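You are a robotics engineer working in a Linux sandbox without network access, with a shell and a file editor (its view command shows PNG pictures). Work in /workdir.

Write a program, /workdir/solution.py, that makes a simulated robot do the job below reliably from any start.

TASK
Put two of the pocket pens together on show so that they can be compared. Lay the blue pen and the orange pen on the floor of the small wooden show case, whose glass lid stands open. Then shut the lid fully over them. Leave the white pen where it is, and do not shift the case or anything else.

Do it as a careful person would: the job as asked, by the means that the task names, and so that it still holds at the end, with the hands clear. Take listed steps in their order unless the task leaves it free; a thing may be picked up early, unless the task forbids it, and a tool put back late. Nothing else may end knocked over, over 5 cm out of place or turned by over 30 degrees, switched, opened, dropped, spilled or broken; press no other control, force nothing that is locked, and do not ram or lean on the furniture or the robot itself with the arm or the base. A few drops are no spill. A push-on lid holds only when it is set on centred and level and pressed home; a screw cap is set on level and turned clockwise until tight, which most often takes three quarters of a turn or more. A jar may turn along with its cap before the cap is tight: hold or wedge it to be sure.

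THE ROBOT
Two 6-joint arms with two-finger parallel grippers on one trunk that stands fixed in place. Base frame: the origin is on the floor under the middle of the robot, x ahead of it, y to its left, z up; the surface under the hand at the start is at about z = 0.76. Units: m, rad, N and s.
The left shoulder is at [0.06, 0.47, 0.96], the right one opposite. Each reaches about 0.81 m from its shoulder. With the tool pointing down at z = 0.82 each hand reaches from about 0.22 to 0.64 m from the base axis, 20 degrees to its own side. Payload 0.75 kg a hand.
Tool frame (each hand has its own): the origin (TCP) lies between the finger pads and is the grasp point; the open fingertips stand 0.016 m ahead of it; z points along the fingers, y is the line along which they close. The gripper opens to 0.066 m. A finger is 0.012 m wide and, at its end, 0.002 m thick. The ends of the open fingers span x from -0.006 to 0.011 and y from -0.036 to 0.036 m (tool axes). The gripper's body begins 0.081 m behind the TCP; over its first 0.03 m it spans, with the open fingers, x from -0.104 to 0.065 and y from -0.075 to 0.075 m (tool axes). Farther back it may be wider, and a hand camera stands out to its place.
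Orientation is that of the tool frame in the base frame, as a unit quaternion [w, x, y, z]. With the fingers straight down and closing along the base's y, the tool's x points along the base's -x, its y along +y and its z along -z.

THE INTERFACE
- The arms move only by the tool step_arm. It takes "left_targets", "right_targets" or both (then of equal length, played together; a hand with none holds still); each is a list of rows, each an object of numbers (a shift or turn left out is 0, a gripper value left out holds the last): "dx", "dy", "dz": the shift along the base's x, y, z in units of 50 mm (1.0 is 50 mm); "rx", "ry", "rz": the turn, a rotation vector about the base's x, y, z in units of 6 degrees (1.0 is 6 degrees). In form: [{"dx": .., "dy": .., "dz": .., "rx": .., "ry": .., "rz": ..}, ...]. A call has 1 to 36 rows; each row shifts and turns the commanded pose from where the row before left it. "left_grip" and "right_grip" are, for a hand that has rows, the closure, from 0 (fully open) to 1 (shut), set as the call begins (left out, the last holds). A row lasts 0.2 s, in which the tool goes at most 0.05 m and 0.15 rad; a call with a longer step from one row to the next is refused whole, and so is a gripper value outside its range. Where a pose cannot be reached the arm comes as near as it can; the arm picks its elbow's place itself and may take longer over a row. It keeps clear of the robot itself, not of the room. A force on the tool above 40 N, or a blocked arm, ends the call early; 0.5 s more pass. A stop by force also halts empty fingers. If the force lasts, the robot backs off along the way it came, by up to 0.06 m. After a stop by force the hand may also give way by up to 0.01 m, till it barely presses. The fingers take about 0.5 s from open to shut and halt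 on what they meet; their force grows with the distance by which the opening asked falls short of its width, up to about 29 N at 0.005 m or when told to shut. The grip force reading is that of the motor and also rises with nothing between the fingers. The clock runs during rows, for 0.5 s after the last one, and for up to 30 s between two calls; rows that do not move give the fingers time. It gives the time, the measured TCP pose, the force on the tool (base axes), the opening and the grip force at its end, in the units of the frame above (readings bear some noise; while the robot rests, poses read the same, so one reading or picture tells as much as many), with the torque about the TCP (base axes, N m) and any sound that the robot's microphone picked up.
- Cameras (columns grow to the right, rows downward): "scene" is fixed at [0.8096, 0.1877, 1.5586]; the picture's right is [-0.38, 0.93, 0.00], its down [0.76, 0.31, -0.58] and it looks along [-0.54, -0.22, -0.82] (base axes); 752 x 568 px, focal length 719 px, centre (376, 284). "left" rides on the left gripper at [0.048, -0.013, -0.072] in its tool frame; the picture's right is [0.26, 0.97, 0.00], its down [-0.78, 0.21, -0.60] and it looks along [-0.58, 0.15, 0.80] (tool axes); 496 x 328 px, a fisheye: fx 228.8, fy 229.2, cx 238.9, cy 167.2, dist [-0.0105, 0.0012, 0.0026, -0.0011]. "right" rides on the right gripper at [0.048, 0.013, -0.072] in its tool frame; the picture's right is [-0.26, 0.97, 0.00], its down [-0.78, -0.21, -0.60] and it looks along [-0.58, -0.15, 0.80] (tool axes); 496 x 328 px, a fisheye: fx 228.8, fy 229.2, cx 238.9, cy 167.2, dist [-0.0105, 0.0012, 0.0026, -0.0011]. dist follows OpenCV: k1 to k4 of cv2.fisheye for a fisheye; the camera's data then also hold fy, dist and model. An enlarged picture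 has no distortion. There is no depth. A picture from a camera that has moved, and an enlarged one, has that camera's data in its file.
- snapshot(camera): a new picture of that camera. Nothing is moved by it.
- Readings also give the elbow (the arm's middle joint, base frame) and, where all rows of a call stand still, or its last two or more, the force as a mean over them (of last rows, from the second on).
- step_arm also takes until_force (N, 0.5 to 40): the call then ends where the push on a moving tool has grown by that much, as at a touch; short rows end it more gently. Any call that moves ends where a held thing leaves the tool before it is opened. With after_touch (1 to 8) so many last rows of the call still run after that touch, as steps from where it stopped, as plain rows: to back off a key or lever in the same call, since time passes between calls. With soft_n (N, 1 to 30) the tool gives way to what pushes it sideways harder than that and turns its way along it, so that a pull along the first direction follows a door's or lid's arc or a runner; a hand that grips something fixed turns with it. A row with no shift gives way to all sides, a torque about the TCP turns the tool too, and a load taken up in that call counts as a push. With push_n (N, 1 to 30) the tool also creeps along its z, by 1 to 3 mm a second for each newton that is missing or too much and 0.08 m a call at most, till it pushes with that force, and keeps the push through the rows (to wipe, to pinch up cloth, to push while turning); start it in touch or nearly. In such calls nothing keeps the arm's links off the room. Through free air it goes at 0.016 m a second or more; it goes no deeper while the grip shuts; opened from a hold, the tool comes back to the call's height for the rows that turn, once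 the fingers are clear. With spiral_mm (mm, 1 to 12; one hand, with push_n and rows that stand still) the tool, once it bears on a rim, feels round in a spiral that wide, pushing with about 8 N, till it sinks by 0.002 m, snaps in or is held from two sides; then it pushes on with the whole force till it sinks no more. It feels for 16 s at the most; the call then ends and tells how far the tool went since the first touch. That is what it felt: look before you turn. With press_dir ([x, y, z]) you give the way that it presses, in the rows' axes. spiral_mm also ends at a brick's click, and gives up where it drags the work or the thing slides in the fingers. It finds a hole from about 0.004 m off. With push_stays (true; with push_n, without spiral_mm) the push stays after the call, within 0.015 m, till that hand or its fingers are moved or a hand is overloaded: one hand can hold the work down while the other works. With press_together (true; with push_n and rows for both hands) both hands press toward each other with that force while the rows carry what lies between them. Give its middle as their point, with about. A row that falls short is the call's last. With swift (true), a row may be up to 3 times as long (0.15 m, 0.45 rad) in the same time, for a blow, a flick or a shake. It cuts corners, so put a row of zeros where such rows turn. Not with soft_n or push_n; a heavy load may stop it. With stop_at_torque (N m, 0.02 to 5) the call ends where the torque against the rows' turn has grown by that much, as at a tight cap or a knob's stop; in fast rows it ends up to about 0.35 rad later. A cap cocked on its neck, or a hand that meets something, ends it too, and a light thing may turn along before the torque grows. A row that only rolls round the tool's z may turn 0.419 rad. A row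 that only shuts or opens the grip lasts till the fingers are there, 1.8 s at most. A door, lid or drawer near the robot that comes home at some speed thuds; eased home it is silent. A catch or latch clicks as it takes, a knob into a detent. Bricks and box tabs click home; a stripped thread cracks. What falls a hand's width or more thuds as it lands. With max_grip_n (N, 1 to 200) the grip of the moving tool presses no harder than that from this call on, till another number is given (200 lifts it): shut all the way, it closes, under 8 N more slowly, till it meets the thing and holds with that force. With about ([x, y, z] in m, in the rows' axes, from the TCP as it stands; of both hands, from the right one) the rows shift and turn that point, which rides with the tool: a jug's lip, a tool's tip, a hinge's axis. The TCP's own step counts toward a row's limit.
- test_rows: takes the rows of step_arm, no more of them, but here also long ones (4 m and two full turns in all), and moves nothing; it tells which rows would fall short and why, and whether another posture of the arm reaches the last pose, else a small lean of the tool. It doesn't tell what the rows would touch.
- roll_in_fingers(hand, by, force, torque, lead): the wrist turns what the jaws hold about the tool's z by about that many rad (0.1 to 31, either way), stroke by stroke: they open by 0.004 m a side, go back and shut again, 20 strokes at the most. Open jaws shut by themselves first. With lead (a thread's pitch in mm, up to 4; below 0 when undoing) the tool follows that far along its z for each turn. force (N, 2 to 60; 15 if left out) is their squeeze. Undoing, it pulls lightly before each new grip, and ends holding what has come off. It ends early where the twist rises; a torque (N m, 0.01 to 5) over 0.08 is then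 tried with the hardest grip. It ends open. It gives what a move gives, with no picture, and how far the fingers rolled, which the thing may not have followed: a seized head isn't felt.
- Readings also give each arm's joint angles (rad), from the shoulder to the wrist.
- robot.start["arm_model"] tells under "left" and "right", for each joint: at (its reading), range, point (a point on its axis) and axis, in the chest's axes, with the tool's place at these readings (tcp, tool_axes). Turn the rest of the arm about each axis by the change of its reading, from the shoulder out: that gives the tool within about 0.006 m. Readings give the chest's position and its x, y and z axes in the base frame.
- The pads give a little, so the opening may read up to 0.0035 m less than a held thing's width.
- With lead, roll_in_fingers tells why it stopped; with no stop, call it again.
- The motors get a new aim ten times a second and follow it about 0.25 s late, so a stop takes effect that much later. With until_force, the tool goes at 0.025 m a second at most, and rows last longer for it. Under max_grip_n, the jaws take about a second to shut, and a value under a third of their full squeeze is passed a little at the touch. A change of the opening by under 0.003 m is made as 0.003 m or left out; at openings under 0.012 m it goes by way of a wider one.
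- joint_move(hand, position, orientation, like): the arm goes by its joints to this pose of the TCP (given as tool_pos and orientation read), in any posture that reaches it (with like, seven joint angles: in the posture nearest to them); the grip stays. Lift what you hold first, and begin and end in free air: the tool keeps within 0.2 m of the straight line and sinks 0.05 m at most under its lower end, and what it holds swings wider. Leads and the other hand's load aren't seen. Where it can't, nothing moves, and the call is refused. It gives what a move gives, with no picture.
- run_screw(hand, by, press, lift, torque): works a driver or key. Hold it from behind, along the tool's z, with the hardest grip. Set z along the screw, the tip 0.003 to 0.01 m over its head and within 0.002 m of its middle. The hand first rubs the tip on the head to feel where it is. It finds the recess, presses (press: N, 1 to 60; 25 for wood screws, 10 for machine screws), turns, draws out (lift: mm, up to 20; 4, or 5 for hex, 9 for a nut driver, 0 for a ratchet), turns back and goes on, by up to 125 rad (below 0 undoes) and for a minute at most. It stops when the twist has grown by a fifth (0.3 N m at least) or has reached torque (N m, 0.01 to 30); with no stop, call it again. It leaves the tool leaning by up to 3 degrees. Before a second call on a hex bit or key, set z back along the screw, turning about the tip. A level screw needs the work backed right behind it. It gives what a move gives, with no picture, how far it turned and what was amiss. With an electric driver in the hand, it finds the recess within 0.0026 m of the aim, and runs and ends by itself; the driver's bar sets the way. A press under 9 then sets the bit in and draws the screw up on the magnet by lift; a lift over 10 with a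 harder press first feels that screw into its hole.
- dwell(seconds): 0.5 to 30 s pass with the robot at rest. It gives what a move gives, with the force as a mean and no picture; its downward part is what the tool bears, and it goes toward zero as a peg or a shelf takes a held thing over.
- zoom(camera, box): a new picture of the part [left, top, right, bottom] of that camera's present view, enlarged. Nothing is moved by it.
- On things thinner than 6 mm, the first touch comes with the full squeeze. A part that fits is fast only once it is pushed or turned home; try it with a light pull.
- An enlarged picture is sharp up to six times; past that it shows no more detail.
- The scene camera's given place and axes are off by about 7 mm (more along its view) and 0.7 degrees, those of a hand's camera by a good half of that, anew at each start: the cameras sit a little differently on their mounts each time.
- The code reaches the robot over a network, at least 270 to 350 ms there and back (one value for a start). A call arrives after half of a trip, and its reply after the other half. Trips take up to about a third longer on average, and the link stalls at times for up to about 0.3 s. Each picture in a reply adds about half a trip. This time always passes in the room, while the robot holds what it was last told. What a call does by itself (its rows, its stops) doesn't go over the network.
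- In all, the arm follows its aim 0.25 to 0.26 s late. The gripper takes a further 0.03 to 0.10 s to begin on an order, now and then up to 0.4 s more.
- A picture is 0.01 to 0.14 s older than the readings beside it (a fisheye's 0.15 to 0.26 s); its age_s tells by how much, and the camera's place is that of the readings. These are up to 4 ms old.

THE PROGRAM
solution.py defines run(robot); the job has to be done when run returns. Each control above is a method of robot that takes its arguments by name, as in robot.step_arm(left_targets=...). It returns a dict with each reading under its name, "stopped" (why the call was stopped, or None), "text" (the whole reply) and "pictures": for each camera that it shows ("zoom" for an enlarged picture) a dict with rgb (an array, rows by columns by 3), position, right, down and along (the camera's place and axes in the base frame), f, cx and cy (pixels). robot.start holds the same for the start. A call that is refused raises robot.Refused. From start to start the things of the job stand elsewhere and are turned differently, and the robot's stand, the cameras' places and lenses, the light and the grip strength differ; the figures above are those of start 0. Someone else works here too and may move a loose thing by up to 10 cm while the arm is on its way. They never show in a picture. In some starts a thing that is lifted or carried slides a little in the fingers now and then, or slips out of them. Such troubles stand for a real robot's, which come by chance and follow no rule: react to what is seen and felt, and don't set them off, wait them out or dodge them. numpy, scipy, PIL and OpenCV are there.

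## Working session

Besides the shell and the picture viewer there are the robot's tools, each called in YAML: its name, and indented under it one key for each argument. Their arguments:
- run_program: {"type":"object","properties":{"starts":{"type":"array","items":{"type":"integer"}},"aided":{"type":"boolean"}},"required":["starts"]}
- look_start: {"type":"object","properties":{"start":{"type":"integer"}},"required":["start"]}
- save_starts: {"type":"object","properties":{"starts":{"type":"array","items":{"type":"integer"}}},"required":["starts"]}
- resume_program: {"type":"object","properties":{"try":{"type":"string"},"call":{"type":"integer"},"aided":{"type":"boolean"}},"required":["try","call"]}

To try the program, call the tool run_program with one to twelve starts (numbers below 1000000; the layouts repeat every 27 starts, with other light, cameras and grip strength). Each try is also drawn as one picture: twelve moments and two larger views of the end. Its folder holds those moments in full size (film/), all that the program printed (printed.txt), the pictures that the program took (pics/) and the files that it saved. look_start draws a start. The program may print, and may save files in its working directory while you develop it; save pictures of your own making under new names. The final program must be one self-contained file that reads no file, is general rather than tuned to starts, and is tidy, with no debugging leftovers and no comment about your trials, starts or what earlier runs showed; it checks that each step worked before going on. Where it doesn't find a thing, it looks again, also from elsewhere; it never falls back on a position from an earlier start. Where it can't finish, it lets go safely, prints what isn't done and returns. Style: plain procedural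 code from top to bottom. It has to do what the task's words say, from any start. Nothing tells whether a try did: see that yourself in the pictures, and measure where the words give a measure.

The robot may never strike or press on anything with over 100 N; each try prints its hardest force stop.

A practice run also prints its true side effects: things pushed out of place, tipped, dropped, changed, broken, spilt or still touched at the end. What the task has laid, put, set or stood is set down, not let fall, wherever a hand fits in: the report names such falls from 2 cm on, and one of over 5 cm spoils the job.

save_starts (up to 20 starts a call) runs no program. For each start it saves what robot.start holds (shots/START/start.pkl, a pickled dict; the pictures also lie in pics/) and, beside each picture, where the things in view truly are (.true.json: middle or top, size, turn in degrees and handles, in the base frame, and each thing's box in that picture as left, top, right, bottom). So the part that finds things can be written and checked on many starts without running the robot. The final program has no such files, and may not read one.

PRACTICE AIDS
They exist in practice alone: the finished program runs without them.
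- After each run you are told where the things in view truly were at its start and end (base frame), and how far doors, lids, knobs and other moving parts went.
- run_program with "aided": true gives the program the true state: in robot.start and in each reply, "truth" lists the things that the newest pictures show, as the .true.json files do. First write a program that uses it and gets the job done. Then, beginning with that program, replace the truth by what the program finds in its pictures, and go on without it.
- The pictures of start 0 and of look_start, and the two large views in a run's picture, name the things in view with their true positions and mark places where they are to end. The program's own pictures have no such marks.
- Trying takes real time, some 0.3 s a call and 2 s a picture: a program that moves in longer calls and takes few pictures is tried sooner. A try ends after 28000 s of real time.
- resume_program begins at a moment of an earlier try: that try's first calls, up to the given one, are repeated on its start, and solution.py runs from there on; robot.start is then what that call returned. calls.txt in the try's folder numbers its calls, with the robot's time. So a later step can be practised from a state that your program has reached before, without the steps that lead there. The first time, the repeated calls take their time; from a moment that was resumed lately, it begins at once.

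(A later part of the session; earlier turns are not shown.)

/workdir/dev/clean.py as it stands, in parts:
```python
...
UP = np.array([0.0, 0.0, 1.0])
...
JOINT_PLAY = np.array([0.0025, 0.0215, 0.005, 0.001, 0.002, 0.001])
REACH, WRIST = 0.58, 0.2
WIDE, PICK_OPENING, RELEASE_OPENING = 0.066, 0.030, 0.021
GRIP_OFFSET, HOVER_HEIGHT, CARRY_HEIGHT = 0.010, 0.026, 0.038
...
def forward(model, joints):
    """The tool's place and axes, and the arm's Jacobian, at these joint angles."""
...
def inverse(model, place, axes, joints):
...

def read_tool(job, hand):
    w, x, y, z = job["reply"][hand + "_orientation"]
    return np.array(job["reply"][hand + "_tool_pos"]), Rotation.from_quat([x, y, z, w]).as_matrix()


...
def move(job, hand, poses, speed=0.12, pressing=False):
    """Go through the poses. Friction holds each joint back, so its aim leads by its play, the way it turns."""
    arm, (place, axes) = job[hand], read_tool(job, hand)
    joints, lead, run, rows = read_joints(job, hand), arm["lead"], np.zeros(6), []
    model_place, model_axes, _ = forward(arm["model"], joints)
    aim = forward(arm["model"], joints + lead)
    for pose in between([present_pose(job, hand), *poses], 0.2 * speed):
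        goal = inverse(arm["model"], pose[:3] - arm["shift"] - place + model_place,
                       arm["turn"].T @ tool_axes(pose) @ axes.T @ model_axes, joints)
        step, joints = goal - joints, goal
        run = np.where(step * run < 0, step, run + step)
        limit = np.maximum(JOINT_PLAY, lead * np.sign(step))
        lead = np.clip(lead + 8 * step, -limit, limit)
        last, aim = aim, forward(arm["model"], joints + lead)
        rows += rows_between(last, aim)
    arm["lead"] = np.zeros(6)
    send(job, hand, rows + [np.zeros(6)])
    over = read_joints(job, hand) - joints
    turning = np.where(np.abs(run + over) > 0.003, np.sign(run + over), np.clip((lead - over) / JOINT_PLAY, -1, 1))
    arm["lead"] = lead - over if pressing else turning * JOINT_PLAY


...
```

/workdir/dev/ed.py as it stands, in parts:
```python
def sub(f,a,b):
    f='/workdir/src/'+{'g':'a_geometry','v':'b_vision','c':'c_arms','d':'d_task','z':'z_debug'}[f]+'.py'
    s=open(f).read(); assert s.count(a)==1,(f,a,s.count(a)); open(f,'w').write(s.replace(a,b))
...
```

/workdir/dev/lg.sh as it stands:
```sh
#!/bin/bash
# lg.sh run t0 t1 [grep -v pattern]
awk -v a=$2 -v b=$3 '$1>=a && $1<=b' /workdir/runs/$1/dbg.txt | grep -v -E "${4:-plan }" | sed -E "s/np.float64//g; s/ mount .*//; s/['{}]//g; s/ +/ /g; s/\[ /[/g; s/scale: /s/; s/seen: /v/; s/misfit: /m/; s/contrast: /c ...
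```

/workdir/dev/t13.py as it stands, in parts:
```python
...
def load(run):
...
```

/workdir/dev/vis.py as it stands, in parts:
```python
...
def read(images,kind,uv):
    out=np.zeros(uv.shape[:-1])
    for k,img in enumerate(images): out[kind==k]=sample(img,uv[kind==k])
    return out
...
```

```bash
cd /workdir; cat > dev/t20.py <<'E'
import glob,re,sys
for run in sorted(sum([glob.glob('runs/'+a+'*') for a in sys.argv[1:]],[])):
    L=open(run+'/dbg.txt').read().split('\n'); out=[]
    for i,l in enumerate(L):
        if ' picked ' in l:
            mv=[m for m in L[i:i+14] if ' move ' in m]
            for m in mv[1:4]:
                e=[float(x) for x in re.search(r'err \[(.*?)\]',m).group(1).split()]
                p=[float(x) for x in re.search(r'\[(.*?)\]',m).group(1).split()]
                out.append(f"{p[2]:.0f}:{e[2]:+.0f}")
            out.append('|')
    print(run[5:],*out)
E
python3 dev/t20.py 009 010; dev/lg.sh 010_start0 0 80
```

```text
009_start13 819:-0 817:+1 806:-3 | 818:-5 818:-1 805:+0 |
009_start23 819:+0 815:-2 815:+2 | 819:-0 818:+4 818:-1 |
009_start7 821:-1 817:-4 817:-5 | 819:-1 818:+3 818:-2 |
010_start0 816:-10 816:-0 816:-0 | 818:-2 818:-0 818:-2 |
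010_start11 816:-3 816:+2 816:+0 | 818:-10 818:-3 818:-0 |
010_start13 817:-5 817:-4 817:+2 | 817:-10 817:-3 817:+1 |
010_start22 816:-6 816:-3 816:+2 | 800:-2 788:-1 782:-1 | 1020:+4 875:-19 875:+2 | 818:-8 818:-3 818:+1 |
010_start24 815:+2 815:+0 803:+0 | 818:-9 818:+2 818:+1 |
010_start7 820:-4 820:+3 820:+3 | 820:+2 818:-5 818:-0 |
 3.1 move l 2 [320. 370. 1020.] [0. 0. 0.] err [-0.8 1.7 6.5] [0.2 -0.3 -0.6] F [14.0, -6.3, 5.2] op 0.066 
 5.5 move r 2 [320. -370. 1020.] [0. 0. 0.] err [2.6 0.8 6.4] [0.1 0.7 0.6] F [12.6, 5.5, 4.9] op 0.066 
 5.5 find orange [36.4 -138.4 5.5] 124 s1.0, v1.0, m0.16, c0.21 true [34. -141. 5. 125. 0.]
 5.5 find blue [48.5 274.1 5.5] 7 s1.0, v1.0, m0.08, c0.25 true [50. 273. 5. 6. 0.]
 14.0 move l 1 [404.4 -19.5 875. ] [-89.9 10. 10. ] err [-0.4 3.9 -16.9] [-0.4 -1.6 -1.3] F [-15.1, 23.9, -0.7] op 0.066 
 15.2 move l 1 [404.4 -19.5 875. ] [-89.9 10. 10. ] err [1. 0.7 -3.3] [-0.2 -0.4 -0.5] F [4.4, -6.1, -4.7] op 0.066 
 15.2 view 0 left [go_over_case, inspect_case]
 15.2 calibrate True [1.3 7.3 -0.6] [0.4 0.6 -0.9]
 15.2 find blue None
 15.2 find orange [35.4 -133.4 11.1] 124 s0.96, v1.0, m0.16, c0.11 true [34. -141. 5. 125. 0.]
 20.8 move l 1 [404.5 206.2 838.6] [6.6 30. 0. ] err [-2.7 -0.2 10.7] [0.8 1.2 1.8] F [10.1, -11.3, -7.0] op 0.066 
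 22.0 move l 1 [404.5 206.2 838.6] [6.6 30. 0. ] err [-1.8 1.8 -2.3] [0.2 -0.1 0.5] F [1.4, -4.6, 6.0] op 0.066 
 22.0 view 1 left [look_for_pen, pick_up]
 22.0 find blue [51.1 266.1 5.5] 5 s1.0, v1.0, m0.1, c0.22 true [50. 273. 5. 6. 0.]
 22.0 find white [-48.9 238.1 5.5] 174 true [-2. 240. 5. 0. 0.]
 26.7 move l 1 [466.6 205.4 804. ] [5. 30. 0.] err [-1.4 -1.2 -2.5] [-0.2 -0.2 0.3] F [-11.3, 9.1, 5.1] op 0.0301 
 28.0 move l 1 [466.6 205.4 804. ] [5. 30. 0.] err [0.4 -2.4 1.1] [-0.2 0.1 -0.3] F [7.2, -8.5, -8.3] op 0.0301 
 29.3 move l 1 [466.6 205.4 804. ] [5. 30. 0.] err [1.5 -1.4 1.7] [0.2 0.4 -0.6] F [11.3, -9.6, -7.9] op 0.0301 
 30.6 move l 1 [466.6 205.4 804. ] [5. 30. 0.] err [-0.4 0.7 0.6] [-0.2 -0. 0.3] F [7.9, -7.9, -4.3] op 0.0301 
 30.6 view 2 left [look_for_pen, pick_up]
 30.6 find blue [50.5 268.6 5.5] 5 s1.02, v1.0, m0.05, c0.23 true [50. 273. 5. 6. 0.]
 32.8 move l 1 [464.3 207.4 792.6] [5.1 30. 0. ] err [-0.2 0.7 -0.3] [-0. -0.2 -0. ] F [-0.2, -0.1, 4.8] op 0.0301 
 34.2 move l 1 [464.3 207.4 785.9] [5.1 30. 0. ] err [-0.2 2.4 0.1] [0.3 -0.1 0.4] F [-6.0, 4.7, 5.4] op 0.0301 
 35.4 move l 1 [464.1 209.8 782.4] [5.4 29.9 0.4] err [0.3 -0.4 -0.4] [-0.1 0.1 -0.1] F [-5.0, 3.7, 6.1] op 0.0301 
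 36.6 move l 1 [464.4 209.4 779. ] [5.2 30. 0.3] err [0.4 -0.5 1. ] [-0. -0. -0.1] F [-3.0, 1.2, 5.8] op 0.0301 
 37.9 move l 1 [464.8 208.9 777. ] [5.2 30. 0.2] err [0. 0.1 2. ] [-0.1 0.1 0. ] F [-7.3, 4.1, 10.3] op 0.0295 
 39.0 touch 1.0
 40.4 grip 0.0109 29.2
 40.4 picked lean: (0.5190), offset: (0.0093), tip: (1.0)
 42.2 move l 1 [464.7 209.4 817. ] [5.4 29.7 0. ] err [0.2 0.8 0.2] [-0.1 0. 0.4] F [1.1, -1.7, -8.3] op 0.0112 
 42.2 view 3 left [check_hold, lay_in_case]
 42.2 hold lean: 0.5191, offset: 0.0064, tip: 1.0 est [45.7 270.7 44.7] true [49. 273. 43. 7. 4.]
 48.2 move l 2 [409.4 -49.2 816. ] [-89.9 29.7 0. ] err [-0.1 2.8 -9.6] [-0. -0.8 -2.8] F [-10.1, 12.8, 4.7] op 0.0109 
 49.5 move l 1 [409.4 -49.2 816. ] [-89.9 29.7 0. ] err [-2.3 -4.6 -0. ] [-0.1 0. 0. ] F [19.0, -24.2, -5.7] op 0.0109 
 50.7 move l 1 [409.4 -49.2 816. ] [-89.9 29.7 0. ] err [-0.1 1. -0.5] [-0.4 0.1 0. ] F [19.0, -22.8, -5.4] op 0.0109 
 50.7 view 4 left [check_hold, lay_in_case]
 50.7 hold lean: 0.5191, offset: 0.0054, tip: 1.0 est [-20.2 1.9 43. ] true [-20. -4. 43. -90. 4.]
 52.8 move l 1 [409.4 -50.2 803.5] [-89.9 29.7 0. ] err [1. 1.2 2.4] [0.2 0.1 0.2] F [-12.9, 15.9, 3.7] op 0.0109 
 54.2 move l 1 [409.4 -50.2 795.9] [-89.9 29.7 0. ] err [1. -0.3 0.3] [0.4 0.2 0.6] F [-7.0, 10.2, 4.6] op 0.0109 
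 55.5 move l 1 [409.4 -50.2 790.5] [-89.9 29.7 0. ] err [-0.4 1.3 -1.7] [-0.3 -0.3 -0.4] F [-16.9, 19.2, 3.7] op 0.0109 
 56.7 move l 1 [409. -48.9 785.8] [-90.2 29.5 -0.4] err [-0.4 0.3 -0.4] [0.4 0.6 -0. ] F [6.7, -7.7, 4.6] op 0.0109 
 58.0 move l 1 [408.6 -48.6 782.4] [-89.8 30. -0.5] err [0.6 -0.5 1.4] [-0. 0.1 0.3] F [-12.4, 17.5, 7.9] op 0.0109 
 59.0 touch 0.2
 59.0 view 5 left [check_hold, lay_in_case]
 59.0 hold lean: 0.5191, offset: 0.0084, tip: 1.0 est [-19.6 -2.2 11.5] true [-19. -5. 12. -90. 5.]
 63.0 move l 1 [409. -38.5 831. ] [-89.4 30.4 -0.1] err [1.4 0.3 1.3] [0. 0. 0.] F [16.4, -19.6, -6.4] op 0.0208 
 64.8 move l 1 [404.4 -19.5 875. ] [-89.9 10. 10. ] err [0. 0.4 0.9] [-0.7 -0.4 -0.2] F [-16.6, 25.7, -1.7] op 0.0208 
 66.5 view 6 left [go_over_case, inspect_case]
 66.5 calibrate True [1.8 7.2 -0.1] [0.4 0.8 -1. ]
 66.5 find blue [-19.6 -5.5 11.1] 270 s1.02, v1.0, m0.03, c0.15 true [-19. -5. 11. -90. 0.]
 66.5 find orange [34.6 -134.4 11.1] 124 s0.94, v1.0, m0.17, c0.12 true [34. -141. 5. 125. 0.]
 73.2 move l 2 [320. 370. 1020.] [0. 0. 0.] err [4.7 -4.6 17.5] [-0.1 1.2 1.5] F [13.1, -7.4, 4.1] op 0.0654 
 77.1 move r 1 [404.5 -99.5 875. ] [90.1 10. -10. ] err [-2.8 -3.8 -17.1] [0.4 -1.3 1.5] F [-11.1, -12.0, 2.0] op 0.066 
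 78.3 move r 1 [404.5 -99.5 875. ] [90.1 10. -10. ] err [1. 0.9 3. ] [-0.1 0.3 -0.3] F [-1.7, -3.7, -8.7] op 0.066 
 78.3 view 7 right [go_over_case, inspect_case]
 78.3 calibrate True [-1.6 5.8 2. ] [-1.5 -2.6 2.4]
 78.3 find blue [-20. -3. 11.1] 270 s1.02, v1.0, m0.05, c0.17 true [-19. -5. 11. -90. 0.]
 78.3 find orange None
```

```bash
cd /workdir; cat dev/t13.py; cat dev/t19.py
```

```text
import pickle,sys,numpy as np
exec(open('dev/clean.py').read())
np.set_printoptions(precision=1,suppress=True,linewidth=200)
def tool(r,h):
    w,x,y,z=r[h+'_orientation']; return np.array(r[h+'_tool_pos']),Rotation.from_quat([x,y,z,w]).as_matrix()
def load(run):
    st,calls=pickle.load(open(f'runs/{run}/calls.pkl','rb')); out={}
    for h in SIDE:
        model=dict(st['arm_model'][h],chest=np.array(st['chest position'])); P,A=tool(st,h); q0=np.array(st[h+'_joint angles'])[JOINTS]; D=[]
        for n,k,r in calls:
            if n!='step_arm' or h+'_targets' not in k: continue
            for row in k[h+'_targets']:
                P=P+0.05*np.array([row['dx'],row['dy'],row['dz']]); A=rotation(6*DEG*np.array([row['rx'],row['ry'],row['rz']]))@A
            q=np.array(r[h+'_joint angles'])[JOINTS]; p,a=tool(r,h); mp,ma,J=forward(model,q)
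            lead=inverse(model,P-p+mp,A@a.T@ma,q)-q
            tau=J.T@np.r_[r[h+'_contact_force'],r[h+'_wrist_torque']]
            D.append(dict(t=r['t'],q=q,dq=q-q0,lead=lead,tau=tau,p=p,merr=p-mp,reach=np.linalg.norm((p-model['point'][1]-model['chest'])[:2]),J=J,F=r[h+'_contact_force'],dP=P-p)); q0=q
        out[h]=D
    return out
if __name__=='__main__':
  for run in sys.argv[1:]:
    for h,D in load(run).items():
        L=np.array([d['lead'] for d in D]); T=np.array([d['tau'] for d in D]); M=np.array([d['merr'] for d in D])
        print(run,h,'model err range',M.min(0)*1000,M.max(0)*1000)
        for j in range(6):
            c=np.polyfit(T[:,j],L[:,j],1); res=L[:,j]-np.polyval(c,T[:,j])
            print('   j',j,'K',round(-1/c[0],1),'off',round(c[1]*1000,1),'res',round(res.std()*1000,1),'lead range',np.percentile(L[:,j],[5,25,75,95])*1000,'tau',np.round(np.percentile(T[:,j],[5,95]),2))
import sys,re,glob; sys.path.insert(0,'dev')
from t13 import *
R=[]
for run in sorted(sum([glob.glob('runs/'+a+'*') for a in sys.argv[1:]],[])):
    run=run[5:]; H=load(run)
    for l in open(f'runs/{run}/dbg.txt'):
        m=re.match(r'\s*(\S+)\s+move (\w) \d+ \[(.*?)\] \[(.*?)\] err \[(.*?)\] \[(.*?)\]',l)
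        if not m: continue
        t=float(m[1]); D=H['left' if m[2]=='l' else 'right']; k=int(np.argmin([abs(d['t']-t) for d in D]))
        if k==0: continue
        f=lambda s:np.array(s.split(),float); goal=np.r_[f(m[3])/1000,f(m[4])*DEG]; err=np.r_[f(m[5])/1000,f(m[6])*DEG]
        d,b=D[k],D[k-1]
        if np.linalg.norm(d['p']-b['p'])<0.06 or abs(d['q'][4])<0.3: continue
        e=np.r_[err[:3],rotation_vector(tool_axes(goal+err)@tool_axes(goal).T)]
        R.append((np.linalg.solve(d['J'],e),d['J'][2]-b['J'][2],np.sign(d['dq']),err,run))
O=np.array([r[0] for r in R]); G=np.array([r[1] for r in R]); S=np.array([r[2] for r in R]); print(len(R))
for j in range(6):
    A=np.c_[G[:,j],S[:,j],np.ones(len(R))]; c=np.linalg.lstsq(A,O[:,j],rcond=None)[0]
    print(j,'std',(O[:,j].std()*1000).round(1),'lever,sign,const',(c*1000).round(1),'res',((O[:,j]-A@c).std()*1000).round(1),'lever std',G[:,j].std().round(3))
for run in sorted({r[4] for r in R}):
    i=[k for k,r in enumerate(R) if r[4]==run]; A=np.c_[G[i,1],S[i,1]]; print(run,len(i),(np.linalg.lstsq(A,O[i,1],rcond=None)[0]*1000).round(0),end='; ')
```

```bash
cd /workdir; python3 - <<'E'
s=open('dev/t13.py').read()
s=s.replace("            lead=inverse(model,P-p+mp,A@a.T@ma,q)-q\n","            try: lead=inverse(model,P-p+mp,A@a.T@ma,q)-q\n            except RuntimeError: lead=np.full(6,np.nan)\n")
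open('dev/t13.py','w').write(s)
E
python3 dev/t19.py 009 010
```

```text
138
0 std 12.3 lever,sign,const [ 0.  -6.2  4. ] res 10.5 lever std 0.0
1 std 15.1 lever,sign,const [-41.2   3.9   6.2] res 11.1 lever std 0.169
2 std 20.5 lever,sign,const [-27.4  -8.5 -13. ] res 18.3 lever std 0.047
3 std 25.7 lever,sign,const [285.4   1.6  -3.8] res 23.6 lever std 0.032
4 std 21.3 lever,sign,const [265.3  -1.8  16.4] res 18.3 lever std 0.045
5 std 24.0 lever,sign,const [-519082.6      11.6       5.7] res 18.5 lever std 0.0
009_start13 13 [-11.   6.]; 009_start23 12 [-16.  -1.]; 009_start7 12 [-32.   3.]; 010_start0 12 [-43.   5.]; 010_start11 14 [-58.   4.]; 010_start13 12 [-12.  11.]; 010_start22 20 [-51.   4.]; 010_start24 33 [-35.   9.]; 010_start7 10 [-22.   9.]; 
```

```bash
cd /workdir; cat > dev/t21.py <<'E'
import sys,re,glob; sys.path.insert(0,'dev')
from t13 import *
for run in sys.argv[1:]:
    H=load(run)
    for h,D in H.items():
        print(run,h)
        for k,d in enumerate(D):
            if k and np.linalg.norm(d['p']-D[k-1]['p'])>0.06:
                print(f"{d['t']:6.1f}",'dq',(d['dq']*1000).round(),'lead',(d['lead']*1000).round(),'before',(D[k-1]['lead']*1000).round(),'lever',(d['J'][2,1:3]*1000).round(),'dP',(d['dP']*1000).round())
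E
python3 dev/t21.py 010_start0 010_start11
```

```text
010_start0 left
  14.0 dq [ 613. 1089. -999.  -56. -297. -963.] lead [ 11.   5.  -2. -20. -24.  15.] before [ 10. -15.  21. -11. -26.   9.] lever [-595. -334.] dP [ 0. -6. -1.]
  20.8 dq [ -84. -477. 1030. -750. -446. 2217.] lead [  2.  -4. -21.   6.  18.   2.] before [ 15. -47.  17. -29. -39.  26.] lever [-425. -271.] dP [ 4. -4.  7.]
  26.7 dq [-113.  180. -177.   -5.  -84. -116.] lead [  0.  26. -34.   7.   7.  -1.] before [  3.  33. -26.   6.   9.  -2.] lever [-482. -278.] dP [ 6. -5. -3.]
  48.2 dq [  136.   432.  -807.  1220.   267. -2365.] lead [ 10.   5. -12. -17. -28.  13.] before [  2. -14. -30.  -3.  12.  10.] lever [-625. -351.] dP [ 3. -7.  2.]
  73.2 dq [ -558. -1072.   991.    26.   299.  1021.] lead [ 10. -13.  18. -13. -14.  18.] before [  8.  11. -15. -27. -17.  16.] lever [-286. -303.] dP [-2.  1. -2.]
010_start0 right
  77.1 dq [  452.   734.  -360.    -8.  -574. -1133.] lead [ 13.   7. -10. -30. -17.  31.] before [  3. -18.  24.  -9.  -6.   7.] lever [-495. -304.] dP [3. 6. 0.]
  83.8 dq [ -471.   225.  -253.   344.   403. -1115.] lead [  2.  -2.   9.  -8. -41.  -4.] before [ 13. -30.  -9. -32. -13.  33.] lever [-484. -252.] dP [ 5.  1. -3.]
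  88.5 dq [ 101.   42.   75.   -2. -159.   24.] lead [  8.  -1.  20.  -6. -40.   2.] before [  3.  -4.  15.  -7. -45.  -3.] lever [-486. -245.] dP [-0.  2. -5.]
 101.6 dq [ 401.  -68.  203. -605. -651. 1314.] lead [  9.  12. -11. -67. -10.  69.] before [  6. -49.  12. -12. -36.   4.] lever [-546. -325.] dP [ 4.  4. -1.]
 126.6 dq [  49.  185. -453. -374.  133.  171.] lead [  9.  -7.  16. -42. -26.  37.] before [  7. -32.  10. -28. -31.  25.] lever [-597. -367.] dP [2. 2. 2.]
 145.7 dq [  41. -143.   20.   89.  104.  -91.] lead [  9. -25.  -6. -43.   4.  46.] before [ 10.  16.   3. -49.   2.  53.] lever [-502. -316.] dP [ 3.  5. 18.]
 152.4 dq [-448. -703.  349.  -44.  604. 1151.] lead [ -5. -16.  26.  -4. -12.   1.] before [  4.   1.   7. -23. -23.  24.] lever [-283. -293.] dP [-4. -4. -3.]
010_start11 left
  14.0 dq [  457.   749.  -395.     4.  -564. -1139.] lead [  6.   7. -12. -20. -18.  15.] before [  4.  -9.   6.  -3. -14.   4.] lever [-498. -306.] dP [ 5. -5.  1.]
  19.7 dq [-525.  117.  -39.  403.  180. -965.] lead [  3.  -1.  -3.   1. -28.  -3.] before [  7. -32.   0. -23. -21.  21.] lever [-474. -262.] dP [ 6. -2.  1.]
  26.7 dq [  87.  106.   -3.    5. -105.   70.] lead [  9.   5. -12.  -7. -27.  13.] before [  8. -39.  15.  -9. -35.   9.] lever [-482. -256.] dP [ 7. -6.  1.]
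  44.8 dq [ 337.   78. -138.  -78.  -30.  574.] lead [ 11.  -1.  -6. -23. -21.  22.] before [  7. -36. -10.  -7. -22.  10.] lever [-531. -293.] dP [ 3. -5.  2.]
  69.3 dq [-398. -715.  402.  -25.  534. 1185.] lead [ 9. -8.  5. -7. -3. 16.] before [ 11. -26.  -1. -28. -21.  31.] lever [-285. -300.] dP [-1. -1.  1.]
 132.8 dq [  400.   754.  -402.    23.  -534. -1173.] lead [  7.  11. -21. -25. -16.  16.] before [ 9. -8.  5. -7. -3. 16.] lever [-502. -304.] dP [ 6. -7.  2.]
 138.4 dq [  26.  173. -419. -347.   93.  126.] lead [  9.   4.  -9. -34. -15.  34.] before [  4. -27.  -9. -26. -20.  24.] lever [-600. -372.] dP [ 3. -5.  5.]
 157.3 dq [  47. -145.   29.   93.  103.  -87.] lead [  4. -26. -10. -39.  -8.  39.] before [  9.  16.  -0. -51.  -2.  55.] lever [-500. -310.] dP [ 5. -8. 19.]
 163.9 dq [-391. -726.  377.  -26.  553. 1164.] lead [ 1. -6.  8. -6. -5. 10.] before [  1.   9. -14. -16. -12.  14.] lever [-287. -302.] dP [-1.  1. -1.]
010_start11 right
  74.0 dq [  611.  1116. -1032.   -63.  -283.  -967.] lead [ 12.   6.  -2. -30. -22.  19.] before [  7.  -6.  13. -15. -16.   7.] lever [-599. -335.] dP [ 1.  5. -2.]
  80.8 dq [-447. -503.  995.  499. -450. -503.] lead [  9. -17.   9. -18. -46.  18.] before [ 10. -41.  13. -27. -29.  24.] lever [-431. -282.] dP [6. 2. 6.]
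  86.9 dq [ 122.  150. -104.   -2.  -77.   96.] lead [ 11.  17.  -6. -23. -46.  25.] before [  7.  16.  -1. -16. -44.  12.] lever [-465. -267.] dP [ 6.  4. -5.]
 102.6 dq [ 317.  445. -751. -620.   42.  482.] lead [ 10.  18. -21. -51. -13.  48.] before [ 12. -21.  -8. -33. -35.  33.] lever [-646. -373.] dP [ 3.  6. -1.]
 129.0 dq [ -578. -1084.  1042.    11.   268.  1000.] lead [  6. -10.  23. -12. -17.  12.] before [  6.  -0.   6. -23. -23.  17.] lever [-286. -293.] dP [-2. -2. -4.]
```

```bash
cd /workdir; cat > dev/t22.py <<'E'
import sys,re,glob; sys.path.insert(0,'dev')
from t13 import *
R=[]
for run in sorted(sum([glob.glob('runs/'+a+'*') for a in sys.argv[1:]],[])):
    run=run[5:]; H=load(run)
    for l in open(f'runs/{run}/dbg.txt'):
        m=re.match(r'\s*(\S+)\s+move (\w) \d+ \[(.*?)\] \[(.*?)\] err \[(.*?)\] \[(.*?)\].* op (\S+)',l)
        if not m: continue
        t=float(m[1]); D=H['left' if m[2]=='l' else 'right']; k=int(np.argmin([abs(d['t']-t) for d in D]))
        if k==0: continue
        f=lambda s:np.array(s.split(),float); err=f(m[5]); d,b=D[k],D[k-1]
        if np.linalg.norm(d['p']-b['p'])<0.06: continue
        R.append((err[2],(b['J'][2,1]-d['J'][2,1])*1000,(d['p']-b['p'])[2]*1000,float(m[7])<0.02,-d['J'][2,1],(b['J'][2,2]-d['J'][2,2])*1000))
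R=np.array(R,float)
for name,S in (('all',R),('carry',R[R[:,3]>0])):
    for cols in ([1],[1,2],[1,2,5]):
        A=np.c_[S[:,cols],np.ones(len(S))]; c=np.linalg.lstsq(A,S[:,0],rcond=None)[0]
        print(name,len(S),'std',S[:,0].std().round(1),cols,np.round(c*100,1),'res',(S[:,0]-A@c).std().round(1))
print(R[R[:,3]>0][:,:3].round().tolist())
E
python3 dev/t22.py 009 010
```

```text
all 142 std 9.9 [1] [ -5.6 -18.4] res 3.1
all 142 std 9.9 [1, 2] [ -5.6   0.  -18.3] res 3.1
all 142 std 9.9 [1, 2, 5] [ -8.   -2.9   5.7 -15.2] res 2.9
carry 17 std 4.5 [1] [ -7.5 333.6] res 3.2
carry 17 std 4.5 [1, 2] [ -1.7  66.2 184.2] res 1.4
carry 17 std 4.5 [1, 2, 5] [ -2.1  65.1   0.8 169.2] res 1.4
[[1.0, 88.0, -1.0], [-5.0, 145.0, -3.0], [-2.0, 89.0, -5.0], [4.0, 63.0, 3.0], [-4.0, 120.0, -7.0], [3.0, 95.0, 2.0], [-10.0, 148.0, -11.0], [-2.0, 62.0, -6.0], [-3.0, 41.0, -4.0], [-10.0, 178.0, -13.0], [-5.0, 90.0, -8.0], [-10.0, 145.0, -13.0], [-6.0, 102.0, -11.0], [2.0, -7.0, 3.0], [-9.0, 126.0, -11.0], [-10.0, 114.0, -16.0], [-5.0, 96.0, -9.0]]
```

```bash
cd /workdir; cp -r src /tmp/src_c3; cat dev/ed.py; python3 - <<'E'
import sys; sys.path.insert(0,'dev')
from ed import *
sub(g,"REACH, WRIST = 0.58, 0.2\n","REACH, WRIST, SAG = 0.58, 0.2, 0.055\n")
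sub(c,'''def read_tool(job, hand):''','''def aim_for(model, joints):
    """The place and axes to command for these joint angles; the farther out the arm is, the more it sags."""
    place, axes, jacobian = forward(model, joints)
    return place - SAG * jacobian[2, 1] * UP, axes


def read_tool(job, hand):''')
sub(c,'''    aim = forward(arm["model"], joints + lead)
''','''    aim = aim_for(arm["model"], joints + lead)
''')
sub(c,'''last, aim = aim, forward(arm["model"], joints + lead)''','''last, aim = aim, aim_for(arm["model"], joints + lead)''')
E
grep -n "forward(" src/*.py
```

```text
def sub(f,a,b):
    f='/workdir/src/'+{'g':'a_geometry','v':'b_vision','c':'c_arms','d':'d_task','z':'z_debug'}[f]+'.py'
    s=open(f).read(); assert s.count(a)==1,(f,a,s.count(a)); open(f,'w').write(s.replace(a,b))
def rep(f,a,b,new):
    f='/workdir/src/'+{'g':'a_geometry','v':'b_vision','c':'c_arms','d':'d_task','z':'z_debug'}[f]+'.py'
    s=open(f).read(); i=s.index(a); j=s.index(b,i+1) if b else len(s); open(f,'w').write(s[:i]+new+s[j:])
src/c_arms.py:3:def forward(model, joints):
src/c_arms.py:18:        now_place, now_axes, jacobian = forward(model, joints)
src/c_arms.py:88:    model_place, model_axes, _ = forward(arm["model"], joints)
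src/c_arms.py:89:    aim = forward(arm["model"], joints + lead)
src/c_arms.py:97:        last, aim = aim, forward(arm["model"], joints + lead)
src/c_arms.py:131:    send(job, hand, rows_between(forward(arm["model"], joints + lead), forward(arm["model"], joints)))Traceback (most recent call last):
  File "<stdin>", line 3, in <module>
NameError: name 'g' is not defined
```

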